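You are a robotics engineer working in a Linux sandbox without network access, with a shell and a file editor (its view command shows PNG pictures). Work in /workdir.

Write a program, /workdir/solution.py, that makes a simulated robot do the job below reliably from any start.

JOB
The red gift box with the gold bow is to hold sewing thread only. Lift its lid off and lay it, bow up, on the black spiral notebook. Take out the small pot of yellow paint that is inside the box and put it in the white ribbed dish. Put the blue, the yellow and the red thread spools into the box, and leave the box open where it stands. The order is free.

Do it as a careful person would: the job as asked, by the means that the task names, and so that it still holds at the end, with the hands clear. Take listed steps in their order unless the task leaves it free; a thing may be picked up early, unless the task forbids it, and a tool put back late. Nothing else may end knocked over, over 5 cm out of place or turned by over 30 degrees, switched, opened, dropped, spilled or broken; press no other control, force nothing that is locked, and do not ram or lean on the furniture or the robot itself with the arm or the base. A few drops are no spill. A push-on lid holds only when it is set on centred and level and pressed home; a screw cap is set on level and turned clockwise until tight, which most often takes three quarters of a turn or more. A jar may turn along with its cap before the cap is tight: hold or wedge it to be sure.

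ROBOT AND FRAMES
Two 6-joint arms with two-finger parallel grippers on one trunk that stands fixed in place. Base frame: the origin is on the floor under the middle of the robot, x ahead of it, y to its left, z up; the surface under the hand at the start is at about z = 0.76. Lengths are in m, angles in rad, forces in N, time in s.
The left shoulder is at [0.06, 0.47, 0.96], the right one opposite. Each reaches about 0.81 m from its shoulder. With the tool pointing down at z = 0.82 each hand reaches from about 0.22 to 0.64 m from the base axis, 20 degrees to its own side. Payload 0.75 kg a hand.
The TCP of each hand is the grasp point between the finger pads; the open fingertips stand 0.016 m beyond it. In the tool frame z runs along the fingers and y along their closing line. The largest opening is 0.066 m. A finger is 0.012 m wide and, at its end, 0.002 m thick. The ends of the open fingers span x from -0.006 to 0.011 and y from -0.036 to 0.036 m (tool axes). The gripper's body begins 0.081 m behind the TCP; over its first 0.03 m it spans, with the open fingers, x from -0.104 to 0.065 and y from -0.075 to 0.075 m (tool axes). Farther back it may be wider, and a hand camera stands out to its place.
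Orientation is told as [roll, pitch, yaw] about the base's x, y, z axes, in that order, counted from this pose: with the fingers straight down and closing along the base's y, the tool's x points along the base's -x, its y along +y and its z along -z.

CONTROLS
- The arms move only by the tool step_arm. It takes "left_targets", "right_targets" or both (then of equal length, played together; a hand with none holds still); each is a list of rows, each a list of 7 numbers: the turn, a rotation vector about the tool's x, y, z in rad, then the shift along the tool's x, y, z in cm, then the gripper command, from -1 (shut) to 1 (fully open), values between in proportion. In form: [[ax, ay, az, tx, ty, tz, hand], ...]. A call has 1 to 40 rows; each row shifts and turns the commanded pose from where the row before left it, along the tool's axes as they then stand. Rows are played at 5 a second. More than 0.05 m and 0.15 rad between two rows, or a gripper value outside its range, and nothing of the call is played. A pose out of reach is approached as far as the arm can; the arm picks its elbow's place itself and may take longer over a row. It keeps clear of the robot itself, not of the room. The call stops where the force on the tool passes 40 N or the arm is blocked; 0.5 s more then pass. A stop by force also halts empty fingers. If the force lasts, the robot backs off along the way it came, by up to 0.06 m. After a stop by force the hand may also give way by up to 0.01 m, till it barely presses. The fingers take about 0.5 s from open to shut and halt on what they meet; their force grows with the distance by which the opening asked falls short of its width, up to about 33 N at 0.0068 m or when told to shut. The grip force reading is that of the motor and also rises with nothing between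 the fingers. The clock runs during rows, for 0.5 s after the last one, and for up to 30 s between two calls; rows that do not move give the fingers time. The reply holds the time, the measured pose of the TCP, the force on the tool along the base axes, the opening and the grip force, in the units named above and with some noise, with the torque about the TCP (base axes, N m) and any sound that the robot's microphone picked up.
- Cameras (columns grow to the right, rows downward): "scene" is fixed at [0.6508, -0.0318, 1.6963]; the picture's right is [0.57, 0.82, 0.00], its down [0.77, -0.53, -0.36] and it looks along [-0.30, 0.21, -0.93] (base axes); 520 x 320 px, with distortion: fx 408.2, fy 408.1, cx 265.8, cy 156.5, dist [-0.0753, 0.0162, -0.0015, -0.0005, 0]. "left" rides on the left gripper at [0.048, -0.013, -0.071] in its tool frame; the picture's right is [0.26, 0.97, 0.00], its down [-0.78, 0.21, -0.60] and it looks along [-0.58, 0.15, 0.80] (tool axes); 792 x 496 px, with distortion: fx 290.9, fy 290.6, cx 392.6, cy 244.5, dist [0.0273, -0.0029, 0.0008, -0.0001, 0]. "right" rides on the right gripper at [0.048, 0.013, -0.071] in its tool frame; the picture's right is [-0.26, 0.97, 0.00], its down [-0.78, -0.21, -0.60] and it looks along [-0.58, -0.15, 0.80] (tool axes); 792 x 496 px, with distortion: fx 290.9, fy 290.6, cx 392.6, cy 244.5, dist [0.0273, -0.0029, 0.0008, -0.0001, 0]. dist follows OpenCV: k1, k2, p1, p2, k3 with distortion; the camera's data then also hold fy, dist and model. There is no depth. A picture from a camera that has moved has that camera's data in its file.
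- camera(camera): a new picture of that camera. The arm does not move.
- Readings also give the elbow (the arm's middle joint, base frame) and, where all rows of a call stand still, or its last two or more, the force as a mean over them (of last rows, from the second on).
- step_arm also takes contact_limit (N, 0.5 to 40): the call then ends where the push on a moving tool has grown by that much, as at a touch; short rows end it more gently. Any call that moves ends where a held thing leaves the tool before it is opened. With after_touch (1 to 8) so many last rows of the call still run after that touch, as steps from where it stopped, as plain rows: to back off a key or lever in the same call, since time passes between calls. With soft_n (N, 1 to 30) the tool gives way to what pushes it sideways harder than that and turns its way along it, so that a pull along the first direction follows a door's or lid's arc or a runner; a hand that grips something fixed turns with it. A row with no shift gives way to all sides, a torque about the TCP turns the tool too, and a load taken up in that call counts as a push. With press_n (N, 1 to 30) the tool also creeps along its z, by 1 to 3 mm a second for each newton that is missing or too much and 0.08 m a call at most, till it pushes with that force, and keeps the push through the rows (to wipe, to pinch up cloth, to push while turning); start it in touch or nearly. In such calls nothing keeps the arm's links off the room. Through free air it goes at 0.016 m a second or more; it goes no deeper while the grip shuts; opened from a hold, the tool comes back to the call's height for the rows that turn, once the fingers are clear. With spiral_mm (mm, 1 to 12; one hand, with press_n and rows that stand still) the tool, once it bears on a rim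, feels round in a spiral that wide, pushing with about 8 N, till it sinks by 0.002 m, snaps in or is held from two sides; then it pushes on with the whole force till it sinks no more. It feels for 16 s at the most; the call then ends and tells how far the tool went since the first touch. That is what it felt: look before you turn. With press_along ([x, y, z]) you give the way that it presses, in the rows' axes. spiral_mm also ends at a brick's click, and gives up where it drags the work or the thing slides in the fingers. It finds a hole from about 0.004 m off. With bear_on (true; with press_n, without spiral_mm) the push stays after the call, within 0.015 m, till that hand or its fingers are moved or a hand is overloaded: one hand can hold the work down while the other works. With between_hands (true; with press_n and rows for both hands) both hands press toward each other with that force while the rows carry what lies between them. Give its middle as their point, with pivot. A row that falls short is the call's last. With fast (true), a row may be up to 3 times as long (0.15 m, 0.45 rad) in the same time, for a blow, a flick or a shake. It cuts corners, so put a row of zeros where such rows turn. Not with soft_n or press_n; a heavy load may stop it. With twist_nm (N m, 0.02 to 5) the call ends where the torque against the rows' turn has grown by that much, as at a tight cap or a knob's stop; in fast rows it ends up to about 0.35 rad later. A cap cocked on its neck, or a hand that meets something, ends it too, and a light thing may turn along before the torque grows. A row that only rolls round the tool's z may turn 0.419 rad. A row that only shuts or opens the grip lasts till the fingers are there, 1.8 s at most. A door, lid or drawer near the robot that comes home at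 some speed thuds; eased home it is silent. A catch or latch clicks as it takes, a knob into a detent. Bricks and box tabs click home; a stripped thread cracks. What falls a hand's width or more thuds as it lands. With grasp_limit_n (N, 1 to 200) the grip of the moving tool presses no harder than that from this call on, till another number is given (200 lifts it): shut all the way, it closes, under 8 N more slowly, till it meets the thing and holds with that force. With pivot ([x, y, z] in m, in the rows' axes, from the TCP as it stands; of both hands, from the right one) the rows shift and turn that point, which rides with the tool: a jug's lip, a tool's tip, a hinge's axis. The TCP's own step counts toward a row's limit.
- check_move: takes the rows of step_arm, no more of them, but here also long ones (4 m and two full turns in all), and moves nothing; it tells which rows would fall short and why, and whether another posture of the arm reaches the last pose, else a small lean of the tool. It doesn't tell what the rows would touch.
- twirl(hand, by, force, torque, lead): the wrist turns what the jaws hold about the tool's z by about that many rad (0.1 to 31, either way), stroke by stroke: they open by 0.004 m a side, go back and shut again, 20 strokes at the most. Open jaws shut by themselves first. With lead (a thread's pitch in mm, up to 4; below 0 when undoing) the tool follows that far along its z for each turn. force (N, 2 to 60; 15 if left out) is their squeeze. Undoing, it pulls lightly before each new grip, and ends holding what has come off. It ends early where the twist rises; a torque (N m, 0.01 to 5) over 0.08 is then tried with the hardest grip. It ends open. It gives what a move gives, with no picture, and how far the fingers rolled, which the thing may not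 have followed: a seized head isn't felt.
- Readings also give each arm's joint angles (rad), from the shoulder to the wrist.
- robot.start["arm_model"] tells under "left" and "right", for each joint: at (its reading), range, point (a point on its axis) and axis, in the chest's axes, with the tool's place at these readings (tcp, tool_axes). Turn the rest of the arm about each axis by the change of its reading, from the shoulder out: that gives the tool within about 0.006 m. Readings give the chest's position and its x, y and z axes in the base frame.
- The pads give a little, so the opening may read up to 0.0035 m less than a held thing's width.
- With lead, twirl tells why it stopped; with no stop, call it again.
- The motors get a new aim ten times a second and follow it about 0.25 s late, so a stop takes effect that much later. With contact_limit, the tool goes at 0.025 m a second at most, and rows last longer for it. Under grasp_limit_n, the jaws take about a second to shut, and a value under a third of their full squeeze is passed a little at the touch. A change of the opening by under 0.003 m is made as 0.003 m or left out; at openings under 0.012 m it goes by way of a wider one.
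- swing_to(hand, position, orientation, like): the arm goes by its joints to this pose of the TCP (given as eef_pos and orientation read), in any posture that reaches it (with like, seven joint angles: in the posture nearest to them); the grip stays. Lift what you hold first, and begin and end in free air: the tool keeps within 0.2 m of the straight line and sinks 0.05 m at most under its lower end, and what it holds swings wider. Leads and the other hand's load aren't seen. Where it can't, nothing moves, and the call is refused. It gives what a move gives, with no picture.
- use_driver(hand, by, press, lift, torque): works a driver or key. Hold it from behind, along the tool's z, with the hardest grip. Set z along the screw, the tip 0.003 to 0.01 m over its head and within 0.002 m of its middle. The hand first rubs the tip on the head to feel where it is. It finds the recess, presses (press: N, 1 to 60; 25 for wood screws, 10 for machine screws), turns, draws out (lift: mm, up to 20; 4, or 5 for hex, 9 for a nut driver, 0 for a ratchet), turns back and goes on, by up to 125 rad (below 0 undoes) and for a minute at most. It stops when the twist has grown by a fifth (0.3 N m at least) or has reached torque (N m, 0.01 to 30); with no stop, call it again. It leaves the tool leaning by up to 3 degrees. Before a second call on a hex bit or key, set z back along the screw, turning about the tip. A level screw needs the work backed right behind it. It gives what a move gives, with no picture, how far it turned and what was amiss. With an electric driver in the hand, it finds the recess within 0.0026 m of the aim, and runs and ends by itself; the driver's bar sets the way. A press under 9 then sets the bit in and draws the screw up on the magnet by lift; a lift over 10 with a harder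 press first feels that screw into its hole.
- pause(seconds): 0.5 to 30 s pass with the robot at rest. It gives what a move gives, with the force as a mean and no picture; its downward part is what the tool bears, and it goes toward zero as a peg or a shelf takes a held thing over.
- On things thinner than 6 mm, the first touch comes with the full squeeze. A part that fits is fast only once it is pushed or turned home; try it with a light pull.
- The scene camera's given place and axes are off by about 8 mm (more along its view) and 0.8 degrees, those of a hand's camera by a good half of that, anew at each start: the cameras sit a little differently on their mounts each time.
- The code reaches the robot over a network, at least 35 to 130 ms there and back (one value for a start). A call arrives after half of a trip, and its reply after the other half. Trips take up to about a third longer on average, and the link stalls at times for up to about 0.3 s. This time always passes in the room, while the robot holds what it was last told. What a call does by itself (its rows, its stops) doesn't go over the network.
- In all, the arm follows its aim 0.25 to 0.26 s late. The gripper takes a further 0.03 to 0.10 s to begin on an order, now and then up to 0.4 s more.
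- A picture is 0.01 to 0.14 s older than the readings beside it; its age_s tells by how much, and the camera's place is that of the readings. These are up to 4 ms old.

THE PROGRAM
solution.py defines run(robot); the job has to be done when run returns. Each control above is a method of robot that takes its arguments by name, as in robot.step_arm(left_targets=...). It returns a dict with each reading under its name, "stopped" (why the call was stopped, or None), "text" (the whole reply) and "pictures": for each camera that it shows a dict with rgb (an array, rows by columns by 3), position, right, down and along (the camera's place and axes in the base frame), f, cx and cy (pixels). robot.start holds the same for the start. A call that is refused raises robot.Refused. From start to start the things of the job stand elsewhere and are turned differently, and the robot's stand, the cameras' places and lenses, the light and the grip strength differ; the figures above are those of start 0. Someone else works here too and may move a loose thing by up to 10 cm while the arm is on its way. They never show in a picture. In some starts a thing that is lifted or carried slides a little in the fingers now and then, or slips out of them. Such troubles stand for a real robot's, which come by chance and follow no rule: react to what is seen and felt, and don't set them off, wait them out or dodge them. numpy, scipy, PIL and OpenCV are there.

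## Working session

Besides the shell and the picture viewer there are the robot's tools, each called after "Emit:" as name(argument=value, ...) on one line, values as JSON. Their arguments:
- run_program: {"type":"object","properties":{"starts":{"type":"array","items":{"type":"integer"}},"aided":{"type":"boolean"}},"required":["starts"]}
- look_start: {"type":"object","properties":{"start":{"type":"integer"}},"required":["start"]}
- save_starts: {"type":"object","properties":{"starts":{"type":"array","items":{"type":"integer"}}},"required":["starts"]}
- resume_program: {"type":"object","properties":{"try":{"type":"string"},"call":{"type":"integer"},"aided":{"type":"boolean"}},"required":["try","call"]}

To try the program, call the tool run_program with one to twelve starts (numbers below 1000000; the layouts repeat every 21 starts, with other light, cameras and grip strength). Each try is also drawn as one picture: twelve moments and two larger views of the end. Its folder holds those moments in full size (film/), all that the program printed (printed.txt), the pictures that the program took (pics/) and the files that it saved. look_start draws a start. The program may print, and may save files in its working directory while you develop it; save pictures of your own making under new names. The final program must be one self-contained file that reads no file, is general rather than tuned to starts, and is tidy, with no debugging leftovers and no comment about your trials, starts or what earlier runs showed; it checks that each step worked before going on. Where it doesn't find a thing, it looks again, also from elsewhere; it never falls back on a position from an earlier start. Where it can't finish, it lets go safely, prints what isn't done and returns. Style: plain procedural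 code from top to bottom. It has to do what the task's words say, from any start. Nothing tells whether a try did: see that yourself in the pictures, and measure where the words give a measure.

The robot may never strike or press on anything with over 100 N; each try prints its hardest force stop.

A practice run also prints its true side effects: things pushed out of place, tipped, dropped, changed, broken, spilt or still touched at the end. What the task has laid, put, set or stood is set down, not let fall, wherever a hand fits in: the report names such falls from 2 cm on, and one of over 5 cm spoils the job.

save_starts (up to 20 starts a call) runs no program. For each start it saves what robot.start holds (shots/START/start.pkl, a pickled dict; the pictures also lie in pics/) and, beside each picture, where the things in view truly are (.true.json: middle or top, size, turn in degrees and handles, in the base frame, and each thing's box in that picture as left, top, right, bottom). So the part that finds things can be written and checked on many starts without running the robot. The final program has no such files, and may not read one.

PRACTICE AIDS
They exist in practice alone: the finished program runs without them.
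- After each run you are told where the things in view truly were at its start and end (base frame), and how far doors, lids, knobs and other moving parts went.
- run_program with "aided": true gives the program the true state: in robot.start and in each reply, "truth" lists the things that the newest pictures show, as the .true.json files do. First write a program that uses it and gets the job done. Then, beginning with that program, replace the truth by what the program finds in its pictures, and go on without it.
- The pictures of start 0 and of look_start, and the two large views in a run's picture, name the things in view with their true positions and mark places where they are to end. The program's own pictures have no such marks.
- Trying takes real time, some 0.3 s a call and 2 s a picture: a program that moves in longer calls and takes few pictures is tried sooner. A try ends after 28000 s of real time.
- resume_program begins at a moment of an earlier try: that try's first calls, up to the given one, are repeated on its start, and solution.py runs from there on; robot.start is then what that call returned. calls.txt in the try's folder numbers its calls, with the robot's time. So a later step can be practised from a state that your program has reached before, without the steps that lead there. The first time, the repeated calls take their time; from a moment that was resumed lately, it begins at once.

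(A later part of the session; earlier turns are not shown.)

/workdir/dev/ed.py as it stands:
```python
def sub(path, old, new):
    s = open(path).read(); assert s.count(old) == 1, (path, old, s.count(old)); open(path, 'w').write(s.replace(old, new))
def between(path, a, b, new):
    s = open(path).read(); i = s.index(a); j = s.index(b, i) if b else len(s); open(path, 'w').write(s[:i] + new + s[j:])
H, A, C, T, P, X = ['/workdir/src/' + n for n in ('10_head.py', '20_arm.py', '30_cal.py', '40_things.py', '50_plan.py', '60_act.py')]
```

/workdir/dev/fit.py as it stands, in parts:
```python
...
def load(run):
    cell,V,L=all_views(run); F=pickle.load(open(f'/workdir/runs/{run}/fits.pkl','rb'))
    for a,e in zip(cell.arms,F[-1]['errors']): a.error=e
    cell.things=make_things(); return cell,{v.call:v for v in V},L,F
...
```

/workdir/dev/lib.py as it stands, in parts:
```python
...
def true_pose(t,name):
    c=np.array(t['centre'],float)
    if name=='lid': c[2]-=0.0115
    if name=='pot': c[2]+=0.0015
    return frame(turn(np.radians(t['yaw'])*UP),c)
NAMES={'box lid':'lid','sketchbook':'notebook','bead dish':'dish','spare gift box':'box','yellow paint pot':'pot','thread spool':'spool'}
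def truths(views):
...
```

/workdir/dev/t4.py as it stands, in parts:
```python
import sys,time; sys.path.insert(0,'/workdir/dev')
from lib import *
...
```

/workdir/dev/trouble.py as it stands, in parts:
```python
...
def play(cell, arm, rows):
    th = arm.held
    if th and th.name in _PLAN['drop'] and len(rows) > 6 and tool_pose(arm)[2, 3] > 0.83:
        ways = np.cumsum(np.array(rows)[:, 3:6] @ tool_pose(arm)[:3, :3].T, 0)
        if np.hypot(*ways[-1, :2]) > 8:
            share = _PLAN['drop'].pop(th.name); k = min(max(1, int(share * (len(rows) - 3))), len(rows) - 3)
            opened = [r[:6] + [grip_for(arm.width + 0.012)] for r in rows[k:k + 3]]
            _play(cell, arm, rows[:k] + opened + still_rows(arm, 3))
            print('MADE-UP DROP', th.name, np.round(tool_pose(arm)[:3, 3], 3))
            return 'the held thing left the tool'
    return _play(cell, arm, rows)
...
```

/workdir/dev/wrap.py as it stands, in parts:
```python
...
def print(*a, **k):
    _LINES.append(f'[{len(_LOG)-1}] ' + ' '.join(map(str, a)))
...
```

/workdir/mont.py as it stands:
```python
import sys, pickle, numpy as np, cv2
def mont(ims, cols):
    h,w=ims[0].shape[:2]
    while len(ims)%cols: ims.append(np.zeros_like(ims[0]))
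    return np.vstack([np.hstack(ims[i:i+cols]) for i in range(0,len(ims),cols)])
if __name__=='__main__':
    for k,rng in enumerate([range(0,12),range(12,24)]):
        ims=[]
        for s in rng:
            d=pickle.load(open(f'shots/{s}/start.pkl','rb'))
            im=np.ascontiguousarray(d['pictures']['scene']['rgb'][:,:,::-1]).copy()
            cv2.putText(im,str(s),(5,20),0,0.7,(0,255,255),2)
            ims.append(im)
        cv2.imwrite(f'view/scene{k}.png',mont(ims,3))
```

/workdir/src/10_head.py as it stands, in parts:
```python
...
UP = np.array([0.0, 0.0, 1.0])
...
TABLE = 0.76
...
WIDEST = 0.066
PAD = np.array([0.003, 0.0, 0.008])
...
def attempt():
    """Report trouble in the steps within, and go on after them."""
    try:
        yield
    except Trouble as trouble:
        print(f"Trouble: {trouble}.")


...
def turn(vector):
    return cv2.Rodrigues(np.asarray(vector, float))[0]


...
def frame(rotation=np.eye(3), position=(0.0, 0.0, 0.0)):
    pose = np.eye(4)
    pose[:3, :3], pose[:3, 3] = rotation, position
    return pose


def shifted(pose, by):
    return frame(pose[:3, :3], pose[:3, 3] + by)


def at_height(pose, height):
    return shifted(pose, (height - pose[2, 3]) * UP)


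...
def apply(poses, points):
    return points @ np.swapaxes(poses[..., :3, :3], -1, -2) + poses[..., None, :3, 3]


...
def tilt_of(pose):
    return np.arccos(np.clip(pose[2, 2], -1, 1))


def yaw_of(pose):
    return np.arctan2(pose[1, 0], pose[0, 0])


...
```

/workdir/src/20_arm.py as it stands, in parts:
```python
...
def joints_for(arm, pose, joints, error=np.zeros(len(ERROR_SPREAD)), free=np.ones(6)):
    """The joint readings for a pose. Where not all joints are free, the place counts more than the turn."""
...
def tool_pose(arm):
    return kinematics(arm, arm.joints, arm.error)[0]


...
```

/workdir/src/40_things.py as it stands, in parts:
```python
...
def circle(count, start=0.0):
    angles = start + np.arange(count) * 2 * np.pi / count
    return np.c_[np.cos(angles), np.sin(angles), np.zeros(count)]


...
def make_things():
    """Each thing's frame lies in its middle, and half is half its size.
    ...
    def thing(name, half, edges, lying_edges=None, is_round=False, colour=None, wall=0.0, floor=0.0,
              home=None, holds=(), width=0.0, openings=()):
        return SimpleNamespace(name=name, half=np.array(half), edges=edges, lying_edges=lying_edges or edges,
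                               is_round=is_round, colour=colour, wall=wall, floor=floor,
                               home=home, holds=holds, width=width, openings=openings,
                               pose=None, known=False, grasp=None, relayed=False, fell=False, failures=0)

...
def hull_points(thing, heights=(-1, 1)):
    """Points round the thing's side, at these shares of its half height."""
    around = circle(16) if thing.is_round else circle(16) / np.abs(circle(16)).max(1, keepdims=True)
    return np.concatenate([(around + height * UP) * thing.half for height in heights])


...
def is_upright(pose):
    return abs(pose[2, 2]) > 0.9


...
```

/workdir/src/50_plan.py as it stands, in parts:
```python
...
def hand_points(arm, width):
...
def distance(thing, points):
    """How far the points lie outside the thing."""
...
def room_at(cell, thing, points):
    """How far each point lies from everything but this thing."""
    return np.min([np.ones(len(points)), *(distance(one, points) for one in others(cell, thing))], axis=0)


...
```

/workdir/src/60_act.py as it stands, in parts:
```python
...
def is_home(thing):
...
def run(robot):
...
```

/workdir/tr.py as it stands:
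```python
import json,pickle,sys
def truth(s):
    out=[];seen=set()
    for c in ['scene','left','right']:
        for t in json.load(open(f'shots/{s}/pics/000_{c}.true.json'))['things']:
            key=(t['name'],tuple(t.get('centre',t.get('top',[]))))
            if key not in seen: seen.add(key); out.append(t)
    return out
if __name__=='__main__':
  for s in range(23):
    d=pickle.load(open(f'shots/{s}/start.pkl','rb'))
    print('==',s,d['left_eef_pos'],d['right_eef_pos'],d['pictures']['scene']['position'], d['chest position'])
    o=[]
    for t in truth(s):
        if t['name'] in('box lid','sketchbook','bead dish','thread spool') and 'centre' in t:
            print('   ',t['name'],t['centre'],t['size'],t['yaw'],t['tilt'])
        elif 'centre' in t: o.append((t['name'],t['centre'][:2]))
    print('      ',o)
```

Emit:
run_program(starts=[70,71,72,73], aided=true)

```text
start 70: the program crashed; ended at 105 s after 49 calls; force stops 0; side effects: spare box lid is still touched; picture: runs/017_start70/film.png
truly, at the start (base frame, m): box lid middle [0.5, 0.15, 0.857], turned -90.0 degrees; sketchbook middle [0.5, 0.34, 0.766], turned -90.0 degrees; bead dish top [0.55, 0.01, 0.768], turned -90.0 degrees; thread spool middle [0.326, 0.048, 0.781], turned -7.0 degrees; thread spool middle [0.34, -0.093, 0.781], turned 137.0 degrees; thread spool middle [0.449, -0.064, 0.781], turned 179.0 degrees; spare gift box middle [0.5, 0.15, 0.808], turned -90.0 degrees; moss bag middle [0.339, -0.2, 0.77]; bead dish middle [0.55, 0.01, 0.783], turned -90.0 degrees; display base middle [0.55, -0.085, 0.766], turned -90.0 degrees; silicone finger cap middle [0.548, 0.458, 0.767], turned 161.0 degrees; silicone finger cap middle [0.6, 0.473,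 0.767], turned -137.0 degrees
truly, at the end (base frame, m): box lid middle [0.499, 0.15, 0.902], turned -90.0 degrees; sketchbook middle [0.5, 0.34, 0.766], turned -90.0 degrees; thread spool middle [0.326, 0.048, 0.781], turned -7.0 degrees; thread spool middle [0.34, -0.093, 0.781], turned 137.0 degrees; thread spool middle [0.449, -0.064, 0.781], turned 179.0 degrees; spare gift box middle [0.5, 0.15, 0.808], turned -90.0 degrees; bead dish middle [0.55, 0.01, 0.783], turned -90.0 degrees; glue trimming middle [0.702, 0.138, 0.761], its own corners [[0.688, 0.151, 0.761], [0.703, 0.132, 0.761], [0.714, 0.13, 0.761], [0.715, 0.137, 0.761]], 100% lying open; glue trimming middle [0.732, 0.164, 0.761], its own corners [[0.729, 0.168, 0.761], [0.729, 0.16, 0.761], [0.735, 0.156, 0.761], [0.735, 0.171, 0.761]], 100% lying open; display base middle [0.55, -0.085, 0.766], turned -90.0 degrees; moss bag middle [0.339, -0.2, 0.77]; silicone finger cap middle [0.548, 0.458, 0.767], turned 161.0 degrees; doll head middle [0.852, 0.25, 0.86], turned to 0.0 degrees (shut 0.0, open 90.0); silicone finger cap middle [0.6, 0.473, 0.767], turned -137.0 degrees; yarn hair strip middle [0.753, 0.387, 0.761], its own corners [[0.742, 0.442, 0.761], [0.72, 0.357, 0.761], [0.785, 0.36, 0.761], [0.79, 0.417, 0.761]], 100% lying open; baby doll middle [0.85, 0.25, 0.795], turned -90.0 degrees
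truly, parts that move: doll head turns from 0 (shut) to 90 (open) degrees: 0 at the start, 0 to 0 on the way, 0 at the end; glue gun trigger turns from 0 (shut) to 17 (open) degrees: -0 at the start, -0 to -0 on the way, -0 at the end
g)
    ~~~~~^^^^^^^^^^^^^
  File "solution.py", line 1166, in fetch
    thing.relayed = not put_down(cell, plan[0], to_home)
                        ~~~~~~~~^^^^^^^^^^^^^^^^^^^^^^^^
  File "solution.py", line 1128, in put_down
    at_home, goal = choose_place(cell, arm, to_home, np.eye(4))
                    ~~~~~~~~~~~~^^^^^^^^^^^^^^^^^^^^^^^^^^^^^^^
  File "solution.py", line 1116, in choose_place
    for at_home in [True] * (to_home and thing.home.known) + [False]:
                   ~~~~~~~^~~~~~~~~~~~~~~~~~~~~~~~~~~~~~~~
TypeError: can't multiply sequence by non-int of type 'numpy.bool'

(cell, plan[0], to_home)
                        ~~~~~~~~^^^^^^^^^^^^^^^^^^^^^^^^
  File "solution.py", line 1128, in put_down
    at_home, goal = choose_place(cell, arm, to_home, np.eye(4))
                    ~~~~~~~~~~~~^^^^^^^^^^^^^^^^^^^^^^^^^^^^^^^
  File "solution.py", line 1116, in choose_place
    for at_home in [True] * (to_home and thing.home.known) + [False]:
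                   ~~~~~~~^~~~~~~~~~~~~~~~~~~~~~~~~~~~~~~~
TypeError: can't multiply sequence by non-int of type 'numpy.bool'

Traceback (most recent call last):
  File "solution.py", line 1293, in run
    _run(_Robot(robot))
    ~~~~^^^^^^^^^^^^^^^
  File "solution.py", line 1253, in run
    work(cell)
    ~~~~^^^^^^
  File "solution.py", line 1233, in work
    advance(cell, thing)
    ~~~~~~~^^^^^^^^^^^^^
  File "solution.py", line 1223, in advance
    fetch(cell, thing)
    ~~~~~^^^^^^^^^^^^^
  File "solution.py", line 1166, in fetch
    thing.relayed = not put_down(cell, plan[0], to_home)
                        ~~~~~~~~^^^^^^^^^^^^^^^^^^^^^^^^
  File "solution.py", line 1128, in put_down
    at_home, goal = choose_place(cell, arm, to_home, np.eye(4))
                    ~~~~~~~~~~~~^^^^^^^^^^^^^^^^^^^^^^^^^^^^^^^
  File "solution.py", line 1116, in choose_place
    for at_home in [True] * (to_home and thing.home.known) + [False]:
                   ~~~~~~~^~~~~~~~~~~~~~~~~~~~~~~~~~~~~~~~
TypeError: can't multiply sequence by non-int of type 'numpy.bool'

start 71: the program crashed; ended at 108 s after 50 calls; force stops 0; side effects: spare box lid is still touched; picture: runs/017_start71/film.png
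truly, at the start (base frame, m): box lid middle [0.5, 0.1, 0.857], turned -90.0 degrees; sketchbook middle [0.508, 0.271, 0.766], turned 89.0 degrees; bead dish top [0.528, -0.025, 0.768], turned 90.0 degrees; thread spool middle [0.383, -0.052, 0.781], turned -65.0 degrees; thread spool middle [0.483, -0.214, 0.781], turned 178.0 degrees; thread spool middle [0.403, 0.039, 0.781], turned -103.0 degrees; spare gift box middle [0.5, 0.1, 0.808], turned -90.0 degrees; moss bag middle [0.339, -0.25, 0.77]; bead dish middle [0.528, -0.025, 0.783], turned 90.0 degrees; display base middle [0.55, -0.135, 0.766], turned -90.0 degrees
truly, at the end (base frame, m): box lid middle [0.501, 0.1, 0.903], turned -91.0 degrees; sketchbook middle [0.508, 0.271, 0.766], turned 89.0 degrees; bead dish top [0.528, -0.025, 0.768], turned 90.0 degrees; thread spool middle [0.383, -0.052, 0.781], turned -65.0 degrees; thread spool middle [0.483, -0.214, 0.781], turned 178.0 degrees; thread spool middle [0.403, 0.039, 0.781], turned -103.0 degrees; spare gift box middle [0.501, 0.1, 0.808], turned -90.0 degrees; bead dish middle [0.528, -0.025, 0.783], turned 90.0 degrees; glue trimming middle [0.732, 0.114, 0.761], its own corners [[0.729, 0.117, 0.761], [0.729, 0.11, 0.761], [0.735, 0.106, 0.761], [0.735, 0.121, 0.761]], 100% lying open; display base middle [0.55, -0.135, 0.766], turned -90.0 degrees; moss bag middle [0.339, -0.25, 0.77]; silicone finger cap middle [0.548, 0.407, 0.767], turned 161.0 degrees; doll head middle [0.852, 0.2, 0.86], turned to 0.0 degrees (shut 0.0, open 90.0); silicone finger cap middle [0.6, 0.423, 0.767], turned -137.0 degrees; baby doll middle [0.85, 0.2, 0.795], turned -90.0 degrees; yarn hair strip middle [0.753, 0.336, 0.761], its own corners [[0.742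, 0.392, 0.761], [0.72, 0.307, 0.761], [0.785, 0.31, 0.761], [0.79, 0.367, 0.761]], 100% lying open
truly, parts that move: doll head turns from 0 (shut) to 90 (open) degrees: 0 at the start, 0 to 0 on the way, 0 at the end; glue gun trigger turns from 0 (shut) to 17 (open) degrees: -0 at the start, -0 to -0 on the way, -0 at the end; glue gun switch slides from 0 (shut) to 8 (open) mm: 8 at the start, 8 to 8 on the way, 8 at the end
g)
    ~~~~~^^^^^^^^^^^^^
  File "solution.py", line 1166, in fetch
    thing.relayed = not put_down(cell, plan[0], to_home)
                        ~~~~~~~~^^^^^^^^^^^^^^^^^^^^^^^^
  File "solution.py", line 1128, in put_down
    at_home, goal = choose_place(cell, arm, to_home, np.eye(4))
                    ~~~~~~~~~~~~^^^^^^^^^^^^^^^^^^^^^^^^^^^^^^^
  File "solution.py", line 1116, in choose_place
    for at_home in [True] * (to_home and thing.home.known) + [False]:
                   ~~~~~~~^~~~~~~~~~~~~~~~~~~~~~~~~~~~~~~~
TypeError: can't multiply sequence by non-int of type 'numpy.bool'

(cell, plan[0], to_home)
                        ~~~~~~~~^^^^^^^^^^^^^^^^^^^^^^^^
  File "solution.py", line 1128, in put_down
    at_home, goal = choose_place(cell, arm, to_home, np.eye(4))
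                    ~~~~~~~~~~~~^^^^^^^^^^^^^^^^^^^^^^^^^^^^^^^
  File "solution.py", line 1116, in choose_place
    for at_home in [True] * (to_home and thing.home.known) + [False]:
                   ~~~~~~~^~~~~~~~~~~~~~~~~~~~~~~~~~~~~~~~
TypeError: can't multiply sequence by non-int of type 'numpy.bool'

Traceback (most recent call last):
  File "solution.py", line 1293, in run
    _run(_Robot(robot))
    ~~~~^^^^^^^^^^^^^^^
  File "solution.py", line 1253, in run
    work(cell)
    ~~~~^^^^^^
  File "solution.py", line 1233, in work
    advance(cell, thing)
    ~~~~~~~^^^^^^^^^^^^^
  File "solution.py", line 1223, in advance
    fetch(cell, thing)
    ~~~~~^^^^^^^^^^^^^
  File "solution.py", line 1166, in fetch
    thing.relayed = not put_down(cell, plan[0], to_home)
                        ~~~~~~~~^^^^^^^^^^^^^^^^^^^^^^^^
  File "solution.py", line 1128, in put_down
    at_home, goal = choose_place(cell, arm, to_home, np.eye(4))
                    ~~~~~~~~~~~~^^^^^^^^^^^^^^^^^^^^^^^^^^^^^^^
  File "solution.py", line 1116, in choose_place
    for at_home in [True] * (to_home and thing.home.known) + [False]:
                   ~~~~~~~^~~~~~~~~~~~~~~~~~~~~~~~~~~~~~~~
TypeError: can't multiply sequence by non-int of type 'numpy.bool'

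start 72: the program crashed; ended at 108 s after 50 calls; force stops 0; side effects: spare box lid is still touched; picture: runs/017_start72/film.png
truly, at the start (base frame, m): box lid middle [0.5, 0.1, 0.857], turned -90.0 degrees; sketchbook middle [0.375, 0.326, 0.766], turned 106.0 degrees; bead dish top [0.55, -0.04, 0.768], turned -90.0 degrees; thread spool middle [0.405, -0.158, 0.781], turned 149.0 degrees; thread spool middle [0.309, -0.082, 0.781], turned -148.0 degrees; thread spool middle [0.467, -0.109, 0.781], turned 141.0 degrees; moss bag middle [0.339, -0.25, 0.77]; spare gift box middle [0.5, 0.1, 0.808], turned -90.0 degrees; bead dish middle [0.55, -0.04, 0.783], turned -90.0 degrees; display base middle [0.55, -0.135, 0.766], turned -90.0 degrees
truly, at the end (base frame, m): box lid middle [0.501, 0.1, 0.901], turned -91.0 degrees; sketchbook middle [0.375, 0.326, 0.766], turned 106.0 degrees; thread spool middle [0.405, -0.158, 0.781], turned 149.0 degrees; thread spool middle [0.309, -0.082, 0.781], turned -148.0 degrees; thread spool middle [0.467, -0.109, 0.781], turned 141.0 degrees; spare gift box middle [0.501, 0.101, 0.808], turned -91.0 degrees; bead dish middle [0.55, -0.04, 0.783], turned -90.0 degrees; glue trimming middle [0.702, 0.088, 0.761], its own corners [[0.688, 0.1, 0.761], [0.703, 0.082, 0.761], [0.714, 0.08, 0.761], [0.716, 0.087, 0.761]], 100% lying open; glue trimming middle [0.732, 0.114, 0.761], its own corners [[0.729, 0.117, 0.761], [0.729, 0.11, 0.761], [0.735, 0.106, 0.761], [0.735, 0.121, 0.761]], 100% lying open; display base middle [0.55, -0.135, 0.766], turned -90.0 degrees; moss bag middle [0.339, -0.25, 0.77]; silicone finger cap middle [0.548, 0.407, 0.767], turned 161.0 degrees; doll head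 middle [0.852, 0.2, 0.86], turned to 0.0 degrees (shut 0.0, open 90.0); baby doll middle [0.85, 0.2, 0.795], turned -90.0 degrees; yarn hair strip middle [0.753, 0.336, 0.761], its own corners [[0.742, 0.392, 0.761], [0.72, 0.307, 0.761], [0.785, 0.31, 0.761], [0.79, 0.367, 0.761]], 100% lying open; doll right arm middle [0.868, 0.165, 0.805], turned to -0.0 degrees (shut 0.0, open 60.0)
truly, parts that move: doll head turns from 0 (shut) to 90 (open) degrees: 0 at the start, 0 to 0 on the way, 0 at the end; glue gun trigger turns from 0 (shut) to 17 (open) degrees: -0 at the start, -0 to -0 on the way, -0 at the end; glue gun switch slides from 0 (shut) to 8 (open) mm: 8 at the start, 8 to 8 on the way, 8 at the end; doll right arm turns from 0 (shut) to 60 (open) degrees: -0 at the start, -0 to -0 on the way, -0 at the end
g)
    ~~~~~^^^^^^^^^^^^^
  File "solution.py", line 1166, in fetch
    thing.relayed = not put_down(cell, plan[0], to_home)
                        ~~~~~~~~^^^^^^^^^^^^^^^^^^^^^^^^
  File "solution.py", line 1128, in put_down
    at_home, goal = choose_place(cell, arm, to_home, np.eye(4))
                    ~~~~~~~~~~~~^^^^^^^^^^^^^^^^^^^^^^^^^^^^^^^
  File "solution.py", line 1116, in choose_place
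    for at_home in [True] * (to_home and thing.home.known) + [False]:
                   ~~~~~~~^~~~~~~~~~~~~~~~~~~~~~~~~~~~~~~~
TypeError: can't multiply sequence by non-int of type 'numpy.bool'

(cell, plan[0], to_home)
                        ~~~~~~~~^^^^^^^^^^^^^^^^^^^^^^^^
  File "solution.py", line 1128, in put_down
    at_home, goal = choose_place(cell, arm, to_home, np.eye(4))
                    ~~~~~~~~~~~~^^^^^^^^^^^^^^^^^^^^^^^^^^^^^^^
  File "solution.py", line 1116, in choose_place
    for at_home in [True] * (to_home and thing.home.known) + [False]:
                   ~~~~~~~^~~~~~~~~~~~~~~~~~~~~~~~~~~~~~~~
TypeError: can't multiply sequence by non-int of type 'numpy.bool'

Traceback (most recent call last):
  File "solution.py", line 1293, in run
    _run(_Robot(robot))
    ~~~~^^^^^^^^^^^^^^^
  File "solution.py", line 1253, in run
    work(cell)
    ~~~~^^^^^^
  File "solution.py", line 1233, in work
    advance(cell, thing)
    ~~~~~~~^^^^^^^^^^^^^
  File "solution.py", line 1223, in advance
    fetch(cell, thing)
    ~~~~~^^^^^^^^^^^^^
  File "solution.py", line 1166, in fetch
    thing.relayed = not put_down(cell, plan[0], to_home)
                        ~~~~~~~~^^^^^^^^^^^^^^^^^^^^^^^^
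  File "solution.py", line 1128, in put_down
    at_home, goal = choose_place(cell, arm, to_home, np.eye(4))
                    ~~~~~~~~~~~~^^^^^^^^^^^^^^^^^^^^^^^^^^^^^^^
  File "solution.py", line 1116, in choose_place
    for at_home in [True] * (to_home and thing.home.known) + [False]:
                   ~~~~~~~^~~~~~~~~~~~~~~~~~~~~~~~~~~~~~~~
TypeError: can't multiply sequence by non-int of type 'numpy.bool'

start 73: the program crashed; ended at 106 s after 49 calls; force stops 0; side effects: spare box lid is still touched; picture: runs/017_start73/film.png
truly, at the start (base frame, m): box lid middle [0.5, 0.1, 0.857], turned -90.0 degrees; sketchbook middle [0.5, 0.29, 0.766], turned -90.0 degrees; bead dish top [0.55, -0.04, 0.768], turned -90.0 degrees; thread spool middle [0.342, -0.03, 0.781], turned 169.0 degrees; thread spool middle [0.428, -0.156, 0.781], turned -81.0 degrees; thread spool middle [0.359, 0.042, 0.781], turned 172.0 degrees; moss bag middle [0.339, -0.25, 0.77]; spare gift box middle [0.5, 0.1, 0.808], turned -90.0 degrees; bead dish middle [0.55, -0.04, 0.783], turned -90.0 degrees; display base middle [0.55, -0.135, 0.766], turned -90.0 degrees
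truly, at the end (base frame, m): box lid middle [0.503, 0.099, 0.905], turned -91.0 degrees; sketchbook middle [0.5, 0.29, 0.766], turned -90.0 degrees; bead dish top [0.55, -0.04, 0.768], turned -90.0 degrees; thread spool middle [0.342, -0.03, 0.781], turned 169.0 degrees; thread spool middle [0.428, -0.156, 0.781], turned -81.0 degrees; thread spool middle [0.359, 0.042, 0.781], turned 172.0 degrees; bead dish middle [0.55, -0.04, 0.783], turned -90.0 degrees; glue trimming middle [0.702, 0.088, 0.761], its own corners [[0.688, 0.101, 0.761], [0.703, 0.082, 0.761], [0.714, 0.08, 0.761], [0.715, 0.087, 0.761]], 100% lying open; glue trimming middle [0.732, 0.114, 0.761], its own corners [[0.729, 0.118, 0.761], [0.729, 0.11, 0.761], [0.735, 0.106, 0.761], [0.735, 0.121, 0.761]], 100% lying open; display base middle [0.55, -0.135, 0.766], turned -90.0 degrees; moss bag middle [0.339, -0.25, 0.77]; silicone finger cap middle [0.548, 0.408, 0.767], turned 161.0 degrees; doll head middle [0.852, 0.2, 0.86], turned to 0.0 degrees (shut 0.0, open 90.0); silicone finger cap middle [0.6, 0.423, 0.767], turned -137.0 degrees; baby doll middle [0.85, 0.2, 0.795], turned -90.0 degrees; yarn hair strip middle [0.753, 0.337, 0.761], its own corners [[0.742, 0.392, 0.761], [0.72, 0.307, 0.761], [0.785, 0.31, 0.761], [0.79, 0.367, 0.761]], 100% lying open
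truly, parts that move: doll head turns from 0 (shut) to 90 (open) degrees: 0 at the start, 0 to 0 on the way, 0 at the end; glue gun trigger turns from 0 (shut) to 17 (open) degrees: -0 at the start, -0 to -0 on the way, -0 at the end; glue gun switch slides from 0 (shut) to 8 (open) mm: 8 at the start, 8 to 8 on the way, 8 at the end; glue gun stand turns from 70 (shut) to 0 (open) degrees: 0 at the start, 0 to 0 on the way, 0 at the end
g)
    ~~~~~^^^^^^^^^^^^^
  File "solution.py", line 1166, in fetch
    thing.relayed = not put_down(cell, plan[0], to_home)
                        ~~~~~~~~^^^^^^^^^^^^^^^^^^^^^^^^
  File "solution.py", line 1128, in put_down
    at_home, goal = choose_place(cell, arm, to_home, np.eye(4))
                    ~~~~~~~~~~~~^^^^^^^^^^^^^^^^^^^^^^^^^^^^^^^
  File "solution.py", line 1116, in choose_place
    for at_home in [True] * (to_home and thing.home.known) + [False]:
                   ~~~~~~~^~~~~~~~~~~~~~~~~~~~~~~~~~~~~~~~
TypeError: can't multiply sequence by non-int of type 'numpy.bool'

(cell, plan[0], to_home)
                        ~~~~~~~~^^^^^^^^^^^^^^^^^^^^^^^^
  File "solution.py", line 1128, in put_down
    at_home, goal = choose_place(cell, arm, to_home, np.eye(4))
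                    ~~~~~~~~~~~~^^^^^^^^^^^^^^^^^^^^^^^^^^^^^^^
  File "solution.py", line 1116, in choose_place
    for at_home in [True] * (to_home and thing.home.known) + [False]:
                   ~~~~~~~^~~~~~~~~~~~~~~~~~~~~~~~~~~~~~~~
TypeError: can't multiply sequence by non-int of type 'numpy.bool'

Traceback (most recent call last):
  File "solution.py", line 1293, in run
    _run(_Robot(robot))
    ~~~~^^^^^^^^^^^^^^^
  File "solution.py", line 1253, in run
    work(cell)
    ~~~~^^^^^^
  File "solution.py", line 1233, in work
    advance(cell, thing)
    ~~~~~~~^^^^^^^^^^^^^
  File "solution.py", line 1223, in advance
    fetch(cell, thing)
    ~~~~~^^^^^^^^^^^^^
  File "solution.py", line 1166, in fetch
    thing.relayed = not put_down(cell, plan[0], to_home)
                        ~~~~~~~~^^^^^^^^^^^^^^^^^^^^^^^^
  File "solution.py", line 1128, in put_down
    at_home, goal = choose_place(cell, arm, to_home, np.eye(4))
                    ~~~~~~~~~~~~^^^^^^^^^^^^^^^^^^^^^^^^^^^^^^^
  File "solution.py", line 1116, in choose_place
    for at_home in [True] * (to_home and thing.home.known) + [False]:
                   ~~~~~~~^~~~~~~~~~~~~~~~~~~~~~~~~~~~~~~~
TypeError: can't multiply sequence by non-int of type 'numpy.bool'
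```

```bash
cd /workdir; cat > /tmp/e.py <<'EOF'
import sys; sys.path.insert(0,'/workdir/dev')
from ed import *
sub(X,'for at_home in [True] * (to_home and thing.home.known) + [False]:','for at_home in (True, False) if to_home and thing.home.known else (False,):')
EOF
python /tmp/e.py; cat dev/t4.py; python - <<'EOF'
import pickle
L=pickle.load(open('/workdir/runs/013_start13/log.pkl','rb'))
print({k:(v if k not in('arm_model','truth','pictures','text') else '..') for k,v in L[5][2].items()}); print(L[0][2].keys()); print(L[5][0],L[6][0]); print(L[2][2]['pictures'], L[2][2].keys())
EOF
ls shots | head -50 | tr '\n' ' '
```

```text
import sys,time; sys.path.insert(0,'/workdir/dev')
from lib import *
from tr import truth
cell,V,L=calibrated('009_start8')
for v in V: v.channels['light']=v.channels['light']*0
cell.overview=V[:14]
def desc(arm,H):
    return '%s y%4.0f t%3.0f'%(arm.name[0],np.degrees(np.arctan2(-H[0,1],H[1,1])),np.degrees(np.arcsin(-H[2,0])))
os.chdir('/workdir')
for s in eval(sys.argv[1]):
    cell.things=th=make_things(); sp=['blue spool','yellow spool','red spool']
    for t in truth(s):
        if t['name'] in NAMES and 'centre' in t:
            n=NAMES[t['name']]; P=true_pose(t,n)
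            if n=='spool': n=sp.pop(0)
            th[n].pose=P; th[n].known=True
    th['box'].pose=at_height(th['lid'].pose,0.8085); th['box'].known=True
    th['pot'].pose=at_height(th['lid'].pose,0.7865); th['pot'].known=True
    out=[]; t0=time.time()
    for t in list(th.values())[:5]:
        for leg in range(3):
            for k,(_,places,need) in enumerate(options(cell,t)):
                plan=best_grasp(cell,t,places,need)
                if plan: break
            if not plan: out.append(t.name+' NO PLAN'); break
            arm,tn,g=plan; H=t.pose@tn@g
            m,P=best_place(cell,arm,t,g,places,need)
            c=[1000*clearance(cell,t,X[None],hand_points(arm,w))[0] for X,w in zip((H,P@g),t.openings)]
            home=np.linalg.norm((P-t.home.pose)[:2,3])<0.06
            out.append(f'{t.name[:3]} {desc(arm,H)} h{1000*(g@[*PAD,1])[2]:.0f} c{c[0]:.0f}>{c[1]:.1f} y{np.degrees(np.arctan2(-(P@g)[0,1],(P@g)[1,1])):.0f} '+(str(np.round(1000*(P-t.home.pose)[:2,3]).astype(int)) if home else 'R'+str(np.round(P[:2,3],2))))
            if not home: out[-1]=f'{t.name[:3]} {desc(arm,H)} c{c[0]:.0f} R'
            if t.name=='lid': out.pop()
            t.pose=P; t.relayed=True
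            if home: break
    print(s,'%.0fs'%(time.time()-t0),' | '.join(out))
{'stopped': None, 'text': '..', 'taken': '', 'truth': '..', 'pictures': '..'}
dict_keys(['stopped', 'text', 'time', 'left_eef_pos', 'left_orientation', 'left_ft_force', 'left_ft_torque', 'left_width', 'left_grasp_force', 'left_joint angles', 'left_elbow', 'right_eef_pos', 'right_orientation', 'right_ft_force', 'right_ft_torque', 'right_width', 'right_grasp_force', 'right_joint angles', 'right_elbow', 'chest position', 'chest axes', 'truth', 'arm_model', 'pictures'])
camera step_arm
{} dict_keys(['stopped', 'text', 'time', 'left_eef_pos', 'left_orientation', 'left_ft_force', 'left_mean force', 'left_ft_torque', 'left_width', 'left_grasp_force', 'left_joint angles', 'left_elbow', 'right_eef_pos', 'right_orientation', 'right_ft_force', 'right_mean force', 'right_ft_torque', 'right_width', 'right_grasp_force', 'right_joint angles', 'right_elbow', "right joints allow a turn about the tool's z of", 'chest position', 'chest axes', 'truth', 'pictures'])
0 1 10 11 12 13 14 15 16 17 18 19 2 20 21 22 23 24 25 26 27 28 29 3 30 31 32 33 34 35 36 37 38 39 4 5 6 7 8 9 
```

```bash
cd /workdir; cat > dev/fake.py <<'EOF'
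"""offline logic test with perfect eyes and a kinematic world: fake.py "seeds" drops shifts blind [v]"""
import sys,time,traceback; sys.path.insert(0,'/workdir/dev')
import lib
from lib import *
from tr import truth
os.chdir('/workdir'); cv2.setNumThreads(1)
START=pickle.load(open('runs/013_start13/log.pkl','rb'))[0][2]
lib.FRICTION=np.zeros(6); lib._FITS=[]
DROP,SHIFT,BLIND=map(float,sys.argv[2:5]); VERB=len(sys.argv)>5
W=SimpleNamespace()
def say(*a):
    s=' '.join(map(str,a))
    if VERB: print(s)
    if not s.startswith(' . ') or s.startswith(' . plan'): W.lines.append(s.replace(' . plan ','>').split(' tilt')[0])
lib.print=say
def inside(t,h): return np.abs((np.linalg.inv(h.pose)@t.pose)[:2,3]).max()<h.half[0]-0.01
def settle(t,fell):
    th=W.things
    if fell and t.is_round:
        R=np.eye(3) if W.rng.random()<0.4 else turn(W.rng.uniform(0,7)*UP)@turn([0,np.pi/2,0])
        for k in range(300):
            t.pose=frame(R,t.pose[:3,3]+np.r_[W.rng.normal(0,0.01,2),0]); settle(t,False)
            if room_at(W,t,apply(t.pose,hull_points(t,(-0.8,0,0.8)))).min()>-0.0005: break
        return
    if fell: 
        t.pose=frame(turn(yaw_of(t.pose)*UP),t.pose[:3,3])
    floor=TABLE+(0.004 if t.is_round and inside(t,th['box']) else 0.008 if t.is_round and inside(t,th['dish']) else 0.013 if inside(t,th['notebook']) else 0)
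    if t.name=='lid' and np.linalg.norm((t.pose-th['box'].pose)[:2,3])<0.13: floor=TABLE+0.097
    z=floor+(t.half[2] if is_upright(t.pose) else t.half[0])
    if not fell and abs(t.pose[2,3]-z)>0.006 and W.releasing: say('RELEASED %s at %.0f mm tilt %.0f'%(t.name,1000*(t.pose[2,3]-z),np.degrees(tilt_of(t.pose))))
    t.pose=at_height(t.pose,z)
def play(cell,arm,rows):
    W.calls+=1; pose=tool_pose(arm)
    if W.rng.random()<SHIFT/400:
        t=list(W.things.values())[W.rng.integers(8)]; box=W.things['box']
        riders=[o for o in W.things.values() if o is not t and o.home and not t.home and inside(o,t)]
        far=all(np.linalg.norm((tool_pose(a)-t.pose)[:3,3])>0.2 for a in cell.arms)
        if far and not W.held and not (t.home and inside(t,t.home)) and not (t.home and inside(t,box)):
            old=t.pose; by=W.rng.uniform(0.02,0.1)*circle(1,W.rng.uniform(0,7))[0]; t.pose=shifted(old,by)
            for o in riders: o.known=False
            ok=room_at(W,t,apply(t.pose,hull_points(t,(-0.8,0,0.8)))).min()>0.005 and 0.25<t.pose[0,3]<0.58
            for o in riders: o.known=True; o.pose=shifted(o.pose,by*ok)
            if ok: say('SHIFT',t.name,np.round(by[:2],2))
            else: t.pose=old
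    for k,r in enumerate(rows):
        pose=pose@frame(turn(r[:3]),0.01*np.array(r[3:6])); arm.joints=joints_for(arm,pose,arm.joints); now=tool_pose(arm)
        if np.linalg.norm((now-pose)[:3,3])>0.003: say('UNREACHED')
        held=W.held if W.held and W.held[0] is arm else None
        if r[6]==-1 and arm.width>0 and not held:
            arm.width=0.0; pad=apply(now,PAD[None])
            for t in W.things.values():
                if t.home and distance(t,pad.astype(np.float32))[0]<-0.003: W.held=held=(arm,t,np.linalg.inv(now)@t.pose); arm.width=t.width
        elif r[6]>-1:
            arm.width=(r[6]+1)*WIDEST/2
            if held: W.releasing=True; settle(held[1],False); W.releasing=False; W.held=held=None; W.last=W.calls
        if held:
            t=held[1]; t.pose=now@held[2]
            if np.any(r[:6]) and t.pose[2,3]>0.81 and W.rng.random()<DROP/150:
                W.held=None; arm.width=0.0; settle(t,True); say('DROP',t.name,np.round(t.pose[:3,3],2),'lying' if not is_upright(t.pose) else ''); return 'the held thing left the tool'
        if now[2,3]<0.93 and np.any(r[:6]):
            pts=apply(now,hand_points(arm,arm.width)).astype(np.float32)
            if held: pts=np.r_[pts,apply(t.pose,0.9*hull_points(t)).astype(np.float32)]
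            for o in W.things.values():
                if not (held and o is held[1]) and not (held and t.name=='lid' and o.name in('box','pot')) and np.linalg.norm((o.pose-now)[:3,3])<0.25:
                    d=distance(o,pts).min()
                    if d<-0.002 and (o.name,W.calls//8) not in W.hits: W.hits.add((o.name,W.calls//8)); say('HIT %s %.0f'%(o.name,1000*d))
lib.play=play
lib.take_view=lambda cell,arm:SimpleNamespace(arm=arm,camera=tool_pose(arm),call=0,width=arm.width,joints=arm.joints,lens=np.eye(3))
lib.prepare=lambda v,h=():v
lib.calibrate=lambda c,v:100
lib.colour_cast=lambda v:0
lib.camera_pose=lambda v,e:v.camera
lib.limit_sight=lambda *a:None
lib.sample=lambda view,ch,pr,pts:np.zeros((len(pr),len(pts)))
lib.evidence=lambda th,poses,views,gap:np.ones(len(poses))
def true_for(thing,start):
    P=W.things[thing.name].pose
    return frame(start[:3,:3],P[:3,3]) if thing.is_round and is_upright(P) and is_upright(start) else P
def refine_at_rest(cell,thing,pose,views):
    P=true_for(thing,pose); return P if np.linalg.norm((P-pose)[:3,3])<0.015 else pose
lib.refine_at_rest=refine_at_rest
def sureness(thing,pose,views):
    t=W.things[thing.name]; covered=thing.name=='pot' and inside(W.things['lid'],W.things['box']) and inside(t,W.things['box'])
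    near=any(np.linalg.norm((v.camera-t.pose)[:2,3])<0.22 for v in views)
    return np.float64(0.75 if np.linalg.norm((t.pose-pose)[:3,3])<0.003 and near and not covered and W.rng.random()>BLIND else 0.2)
lib.sureness=sureness
lib.likely_poses=lambda cell,thing,views,rot,h:[W.things[thing.name].pose,frame(position=[W.rng.uniform(0.2,0.7),W.rng.uniform(-0.4,0.55),0.78])]
for seed in eval(sys.argv[1]):
    W.rng=np.random.default_rng(seed); W.things=th=make_things(); sp=['blue spool','yellow spool','red spool']; W.lines=[]; W.held=None; W.calls=0; W.hits=set(); W.releasing=False
    for t in truth(seed%21):
        if t['name'] in NAMES and 'centre' in t:
            n=NAMES[t['name']]; P=true_pose(t,n)
            if n=='spool': n=sp.pop(0)
            th[n].pose=P
    if sp: th[sp[0]].pose=frame(position=[0.6,0.2,0.7815]) if False else frame(position=[0.38,-0.19,0.7815])
    th['box'].pose=at_height(th['lid'].pose,0.8085); th['pot'].pose=at_height(th['lid'].pose,0.7865); th['lid'].pose=at_height(th['lid'].pose,0.8455)
    for t in th.values(): t.known=True
    t0=time.time()
    try: lib.run(SimpleNamespace(start=START))
    except Exception: print(traceback.format_exc()[-900:])
    bad=[t.name for t in th.values() if t.home and not is_home(t)]
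    print(seed,'%.0fs'%(time.time()-t0),W.calls,'OK' if not bad else 'FAILED %s'%bad,' | '.join(l.replace('Trouble: ','!').replace(' spool','').replace(' 0.004','') for l in W.lines if not l.startswith('>') or bad or VERB),flush=True)
EOF
export OMP_NUM_THREADS=1 OPENBLAS_NUM_THREADS=1; timeout 500 python dev/fake.py "range(0,8)" 0 0 0 > /tmp/f1.txt 2>&1 & timeout 500 python dev/fake.py "range(8,16)" 1.5 0 0 > /tmp/f2.txt 2>&1; wait; cut -c1-900 /tmp/f1.txt /tmp/f2.txt
```

```text
0 24s 285 OK 
1 25s 317 OK 
2 26s 323 OK 
3 27s 351 OK 
4 25s 285 OK 
5 19s 248 OK 
6 21s 250 OK 
7 23s 284 OK 
8 25s 275 OK DROP blue [0.47 0.09 0.79]  | !the left arm stopped: the held thing left the tool. | HIT blue -3 | HIT blue -4
9 27s 335 OK DROP lid [0.5  0.1  0.87]  | !the left arm stopped: the held thing left the tool. | HIT lid -2
10 22s 277 OK DROP yellow [ 0.39 -0.09  0.78]  | !the right arm stopped: the held thing left the tool.
11 23s 277 OK DROP blue [0.42 0.07 0.78]  | !the left arm stopped: the held thing left the tool.
12 21s 278 OK DROP pot [ 0.35 -0.02  0.78]  | !the left arm stopped: the held thing left the tool. | HIT pot -8 | HIT pot -15 | HIT pot -7 | HIT pot -16
13 45s 564 OK DROP lid [0.5  0.1  0.87]  | !the left arm stopped: the held thing left the tool. | HIT lid -2 | DROP pot [0.49 0.1  0.79]  | !the left arm stopped: the held thing left the tool. | DROP blue [ 0.3  -0.03  0.77] lying | !the right arm stopped: the held thing left the tool. | HIT blue -8 | HIT blue -4 | DROP yellow [ 0.34 -0.05  0.77] lying | !the left arm stopped: the held thing left the tool. | DROP blue [ 0.32 -0.02  0.77] lying | !the left arm stopped: the held thing left the tool. | HIT blue -5 | HIT blue -7 | DROP yellow [ 0.3  -0.06  0.77] lying | !the left arm stopped: the held thing left the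 tool. | HIT yellow -3 | DROP blue [0.42 0.06 0.78]  | !the left arm stopped: the held thing left the tool. | DROP yellow [ 0.32 -0.03  0.77] lying | !the left arm stopped: the held thing left the tool.
14 28s 331 OK DROP lid [0.5  0.13 0.87]  | !the left arm stopped: the held thing left the tool. | DROP yellow [0.48 0.09 0.79]  | !the left arm stopped: the held thing left the tool.
15 26s 409 OK DROP red [0.41 0.07 0.77] lying | !the left arm stopped: the held thing left the tool. | DROP red [0.4  0.05 0.77] lying | !the left arm stopped: the held thing left the tool. | DROP red [ 0.36 -0.01  0.77] lying | !the right arm stopped: the held thing left the tool.
```

```bash
cd /workdir; sed -i "s/W.held=None; arm.width=0.0; settle(t,True);/W.held=None; W.dropped=W.calls; arm.width=0.0; settle(t,True);/; s/if now\[2,3\]<0.93 and np.any(r\[:6\]):/if now[2,3]<0.93 and np.any(r[:6]) and W.calls>W.dropped+5:/; s/W.calls=0; W.hits/W.calls=0; W.dropped=-9; W.hits/" dev/fake.py
export OMP_NUM_THREADS=1 OPENBLAS_NUM_THREADS=1; timeout 560 python dev/fake.py "range(16,32)" 0 6 0.05 > /tmp/f1.txt 2>&1 & timeout 560 python dev/fake.py "range(32,48)" 1.5 0 0 > /tmp/f2.txt 2>&1; wait; cat /tmp/f1.txt /tmp/f2.txt | sed 's/ | !the [a-z]* arm stopped: the held thing left the tool.//g' | cut -c1-700
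```

```text
16 20s 261 OK !the lid is not where it was.
17 27s 255 OK SHIFT blue [-0.07 -0.02] | HIT blue -5 | !the blue is not where it was.
18 27s 316 OK SHIFT notebook [0.04 0.08]
19 17s 257 OK !the lid is not where it was. | SHIFT dish [0.02 0.03]
20 16s 327 OK 
21 31s 340 OK SHIFT blue [ 0.02 -0.09] | !the pot is not where it was. | !the blue is not where it was. | !the blue is not where it was. | !the blue is not where it was. | !the blue is not where it was.
22 21s 317 OK 
23 17s 323 OK 
24 17s 351 OK 
25 17s 327 OK !the yellow is not where it was.
26 11s 248 OK 
27 15s 279 OK SHIFT dish [-0.04 -0.02] | SHIFT notebook [0.02 0.02]
28 14s 284 OK 
29 24s 348 OK !the pot is not where it was. | !the blue is not where it was. | !the red is not where it was.
30 18s 324 OK !the red is not where it was.
31 17s 361 OK SHIFT dish [0.02 0.01]
32 19s 334 OK DROP lid [0.49 0.13 0.87]  | DROP yellow [ 0.41 -0.02  0.77] lying
33 16s 301 OK DROP pot [ 0.31 -0.01  0.78]  | HIT pot -4 | HIT pot -4 | DROP red [0.46 0.11 0.78] lying
34 41s 468 OK DROP blue [ 0.35 -0.11  0.77] lying | DROP blue [ 0.33 -0.01  0.77] lying | DROP blue [0.36 0.01 0.78]  | DROP blue [0.37 0.01 0.77] lying
35 29s 304 OK DROP yellow [0.51 0.09 0.79]  | DROP red [0.54 0.07 0.78] lying
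36 17s 271 OK DROP yellow [ 0.38 -0.11  0.78]  | DROP yellow [0.51 0.13 0.78] lying
37 14s 236 OK DROP blue [0.54 0.1  0.79]  | HIT blue -5 | HIT blue -5 | DROP red [0.46 0.1  0.78] lying
38 17s 92 FAILED ['pot', 'blue spool', 'yellow spool', 'red spool'] >lid left home | >pot left spare | DROP pot [0.5  0.1  0.79] lying | !no hand gets at the pot. | !no hand gets at the pot. | !no hand gets at the pot. | !no hand gets at the pot. | !no hand gets at the pot. | Not done: the pot is not set in its place, the dish. | Not done: the blue is not set in its place, the box. | Not done: the yellow is not set in its place, the box. | Not done: the red is not set in its place, the box.
39 19s 105 FAILED ['pot', 'blue spool', 'yellow spool', 'red spool'] >lid left home | DROP lid [0.5  0.1  0.87]  | >lid left home | DROP lid [0.5  0.29 0.79]  | >pot left spare | DROP pot [0.5  0.1  0.79] lying | !no hand gets at the pot. | !no hand gets at the pot. | !no hand gets at the pot. | !no hand gets at the pot. | !no hand gets at the pot. | Not done: the lid is not set in its place, the notebook. | Not done: the pot is not set in its place, the dish. | Not done: the blue is not set in its place, the box. | Not done: the yellow is not set in its place, the box. | Not done: the red is not set in its place, the box.
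40 12s 232 OK DROP yellow [0.47 0.06 0.78] lying | DROP red [0.46 0.1  0.78] lying
41 16s 344 OK DROP yellow [0.53 0.08 0.78] lying | DROP red [0.32 0.09 0.78] 
42 15s 285 OK 
43 18s 372 OK DROP pot [0.34 0.03 0.78] lying | HIT pot -5 | HIT pot -13 | HIT pot -5 | DROP blue [0.52 0.15 0.78] lying | HIT pot -5 | HIT pot -16 | HIT pot -5 | HIT pot -12 | HIT blue -4 | !there is no room to set the pot down. | !there is no room to set the pot down.
44 16s 315 OK DROP blue [0.5  0.13 0.78] lying | HIT blue -8 | DROP red [0.53 0.09 0.79] 
45 14s 330 OK DROP lid [0.42 0.34 0.79]  | DROP blue [0.54 0.1  0.79]  | HIT blue -7 | HIT blue -8 | DROP red [0.58 0.12 0.78] lying
46 30s 331 FAILED ['pot'] >lid left home | >pot left spare | >pot right home | DROP pot [0.27 0.06 0.78] lying | >blue left home | >yellow right spare | DROP yellow [0.27 0.02 0.78]  | >red left home | !no hand gets at the pot. | >yellow left home | DROP yellow [0.29 0.02 0.77] lying | !no hand gets at the pot. | >yellow right spare | HIT pot -5 | DROP yellow [0.32 0.02 0.78]  | !no hand gets at the pot. | >yellow left home | !no hand gets at the pot. | !no hand gets at the pot. | Not done: the pot is not set in its place, the dish.
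47 13s 279 OK DROP yellow [ 0.34 -0.13  0.78] 
```

```bash
cd /workdir; export OMP_NUM_THREADS=1 OPENBLAS_NUM_THREADS=1; python dev/fake.py "[43]" 1.5 0 0 v | grep -v "glance\|load\|width" | cut -c1-130 | sed -n 14,70p;  python dev/fake.py "[44]" 1.5 0 0 v | grep -A14 "DROP blue" | cut -c1-130 | head -30
```

```text
 . plan pot left spare 0.004 tilt 6 hold 0.0050
 . at grasp [-0. -0.  1.] [ 0.  0. -0.]
DROP pot [0.34 0.03 0.78] lying
 . stopped the held thing left the tool reach 0.526
Trouble: the left arm stopped: the held thing left the tool.
 . plan blue spool right spare 0.004 tilt -0 hold 0.0040
 . at grasp [ 0. -0.  1.] [-0.  0.  0.]
HIT pot -5
HIT pot -13
 . at place [-0.  -0.1  1. ] [ 0.3 -0.2 -0. ] False
 . search blue spool 1 3 [0.355  0.015  0.7815] tilt 0 sure 0.87
 . plan blue spool left home 0.004 tilt 6 hold 0.0040
 . at grasp [0. 0. 1.] [0. 0. 0.]
HIT pot -5
DROP blue spool [0.52 0.15 0.78] lying
 . stopped the held thing left the tool reach 0.571
Trouble: the left arm stopped: the held thing left the tool.
 . plan yellow spool right spare 0.004 tilt -0 hold 0.0040
 . at grasp [-0. -0.  1.] [-0.  0. -0.]
HIT pot -5
 . at place [-0.  -0.1  1. ] [ 0.3 -0.2 -0. ] False
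HIT pot -16
 . search yellow spool 1 3 [0.355  0.015  0.7815] tilt 0 sure 0.87
 . plan yellow spool left home 0.004 tilt 6 hold 0.0040
 . at grasp [0. 0. 1.] [ 0.  0. -0.]
HIT pot -5
HIT pot -12
HIT blue spool -4
 . at place [0. 0. 1.] [0. 0. 0.] True
 . search box 1 3 [0.55   0.15   0.8085] tilt 0 sure 0.87
 . search yellow spool 1 3 [0.55   0.15   0.7855] tilt 0 sure 0.87
 . plan red spool left home 0.004 tilt 18 hold 0.0080
 . at grasp [ 0. -0.  1.] [ 0.  0. -0.]
 . at place [ 0. -0.  1.] [-0.  0.  0.] True
 . search box 1 3 [0.55   0.15   0.8085] tilt 0 sure 0.87
 . search yellow spool 1 3 [0.55   0.15   0.7855] tilt 0 sure 0.87
 . search red spool 1 3 [0.59   0.15   0.7855] tilt 0 sure 0.87
 . search pot 0 3 [0.3429 0.0331 0.782 ] tilt 90 sure 0.75
 . plan pot left spare 0.004 tilt 54 hold 0.0050
 . at grasp [-0.3  0.3  1.2] [-0.1 -0.8  0.6]
Trouble: there is no room to set the pot down.
Trouble: there is no room to set the pot down.
 . search blue spool 0 3 [0.524  0.1467 0.778 ] tilt 90 sure 0.75
 . search pot 0 3 [0.3322 0.0432 0.782 ] tilt 90 sure 0.75
 . plan pot left spare 0.004 tilt 54 hold 0.0050
 . at grasp [-0.1  0.1  1.1] [-0.1 -0.6  0.4]
 . at place [-0.   0.1  1.1] [-0.4  0.2 -0.4] False
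 . search pot 1 3 [ 0.3549 -0.015   0.7825] tilt 0 sure 0.87
 . plan pot right home 0.004 tilt 42 hold 0.0160
 . at grasp [-0.1 -0.3  1.4] [0.8 0.5 0.8]
 . at place [-0.1 -0.1  1. ] [ 0.3 -0.3 -0. ] True
 . search dish 1 3 [0.6   0.01  0.783] tilt 0 sure 0.87
 . search pot 1 3 [0.6    0.01   0.7905] tilt 0 sure 0.87
 . search notebook 1 3 [0.421 0.377 0.766] tilt 0 sure 0.87
 . search lid 1 3 [0.421  0.377  0.7875] tilt 0 sure 0.87
 . search dish 1 3 [0.6   0.01  0.783] tilt 0 sure 0.87
 . search pot 1 3 [0.6    0.01   0.7905] tilt 0 sure 0.87
DROP blue spool [0.5  0.13 0.78] lying
 . stopped the held thing left the tool reach 0.571
Trouble: the left arm stopped: the held thing left the tool.
 . plan yellow spool right spare 0.004 tilt -0 hold 0.0040
 . glance yellow spool [0. 0. 0.] sure 0.75
 . glance yellow spool [0. 0. 0.] sure 0.75
 . at grasp [ 0. -0.  1.] [0. 0. 0.]
 . width 0.022
 . load yellow spool [-0.  0.  0.] [-0. -0. -0.] sure 0.75 -> 0.75 w 0.022
 . load yellow spool [ 0. -0.  0.] [-0.  0.  0.] sure 0.75 -> 0.75 w 0.022
 . at place [-0.  -0.1  1. ] [ 0.3 -0.2 -0. ] False
 . search yellow spool 1 3 [0.355  0.015  0.7815] tilt 0 sure 0.87
 . plan yellow spool left home 0.004 tilt -0 hold 0.0040
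 . glance yellow spool [0. 0. 0.] sure 0.75
 . glance yellow spool [0. 0. 0.] sure 0.75
--
44 16s 315 OK >lid left home | >pot left spare | >pot right home | >blue right spare | >blue left home | DROP blue [0.5  0.13 0.78
```

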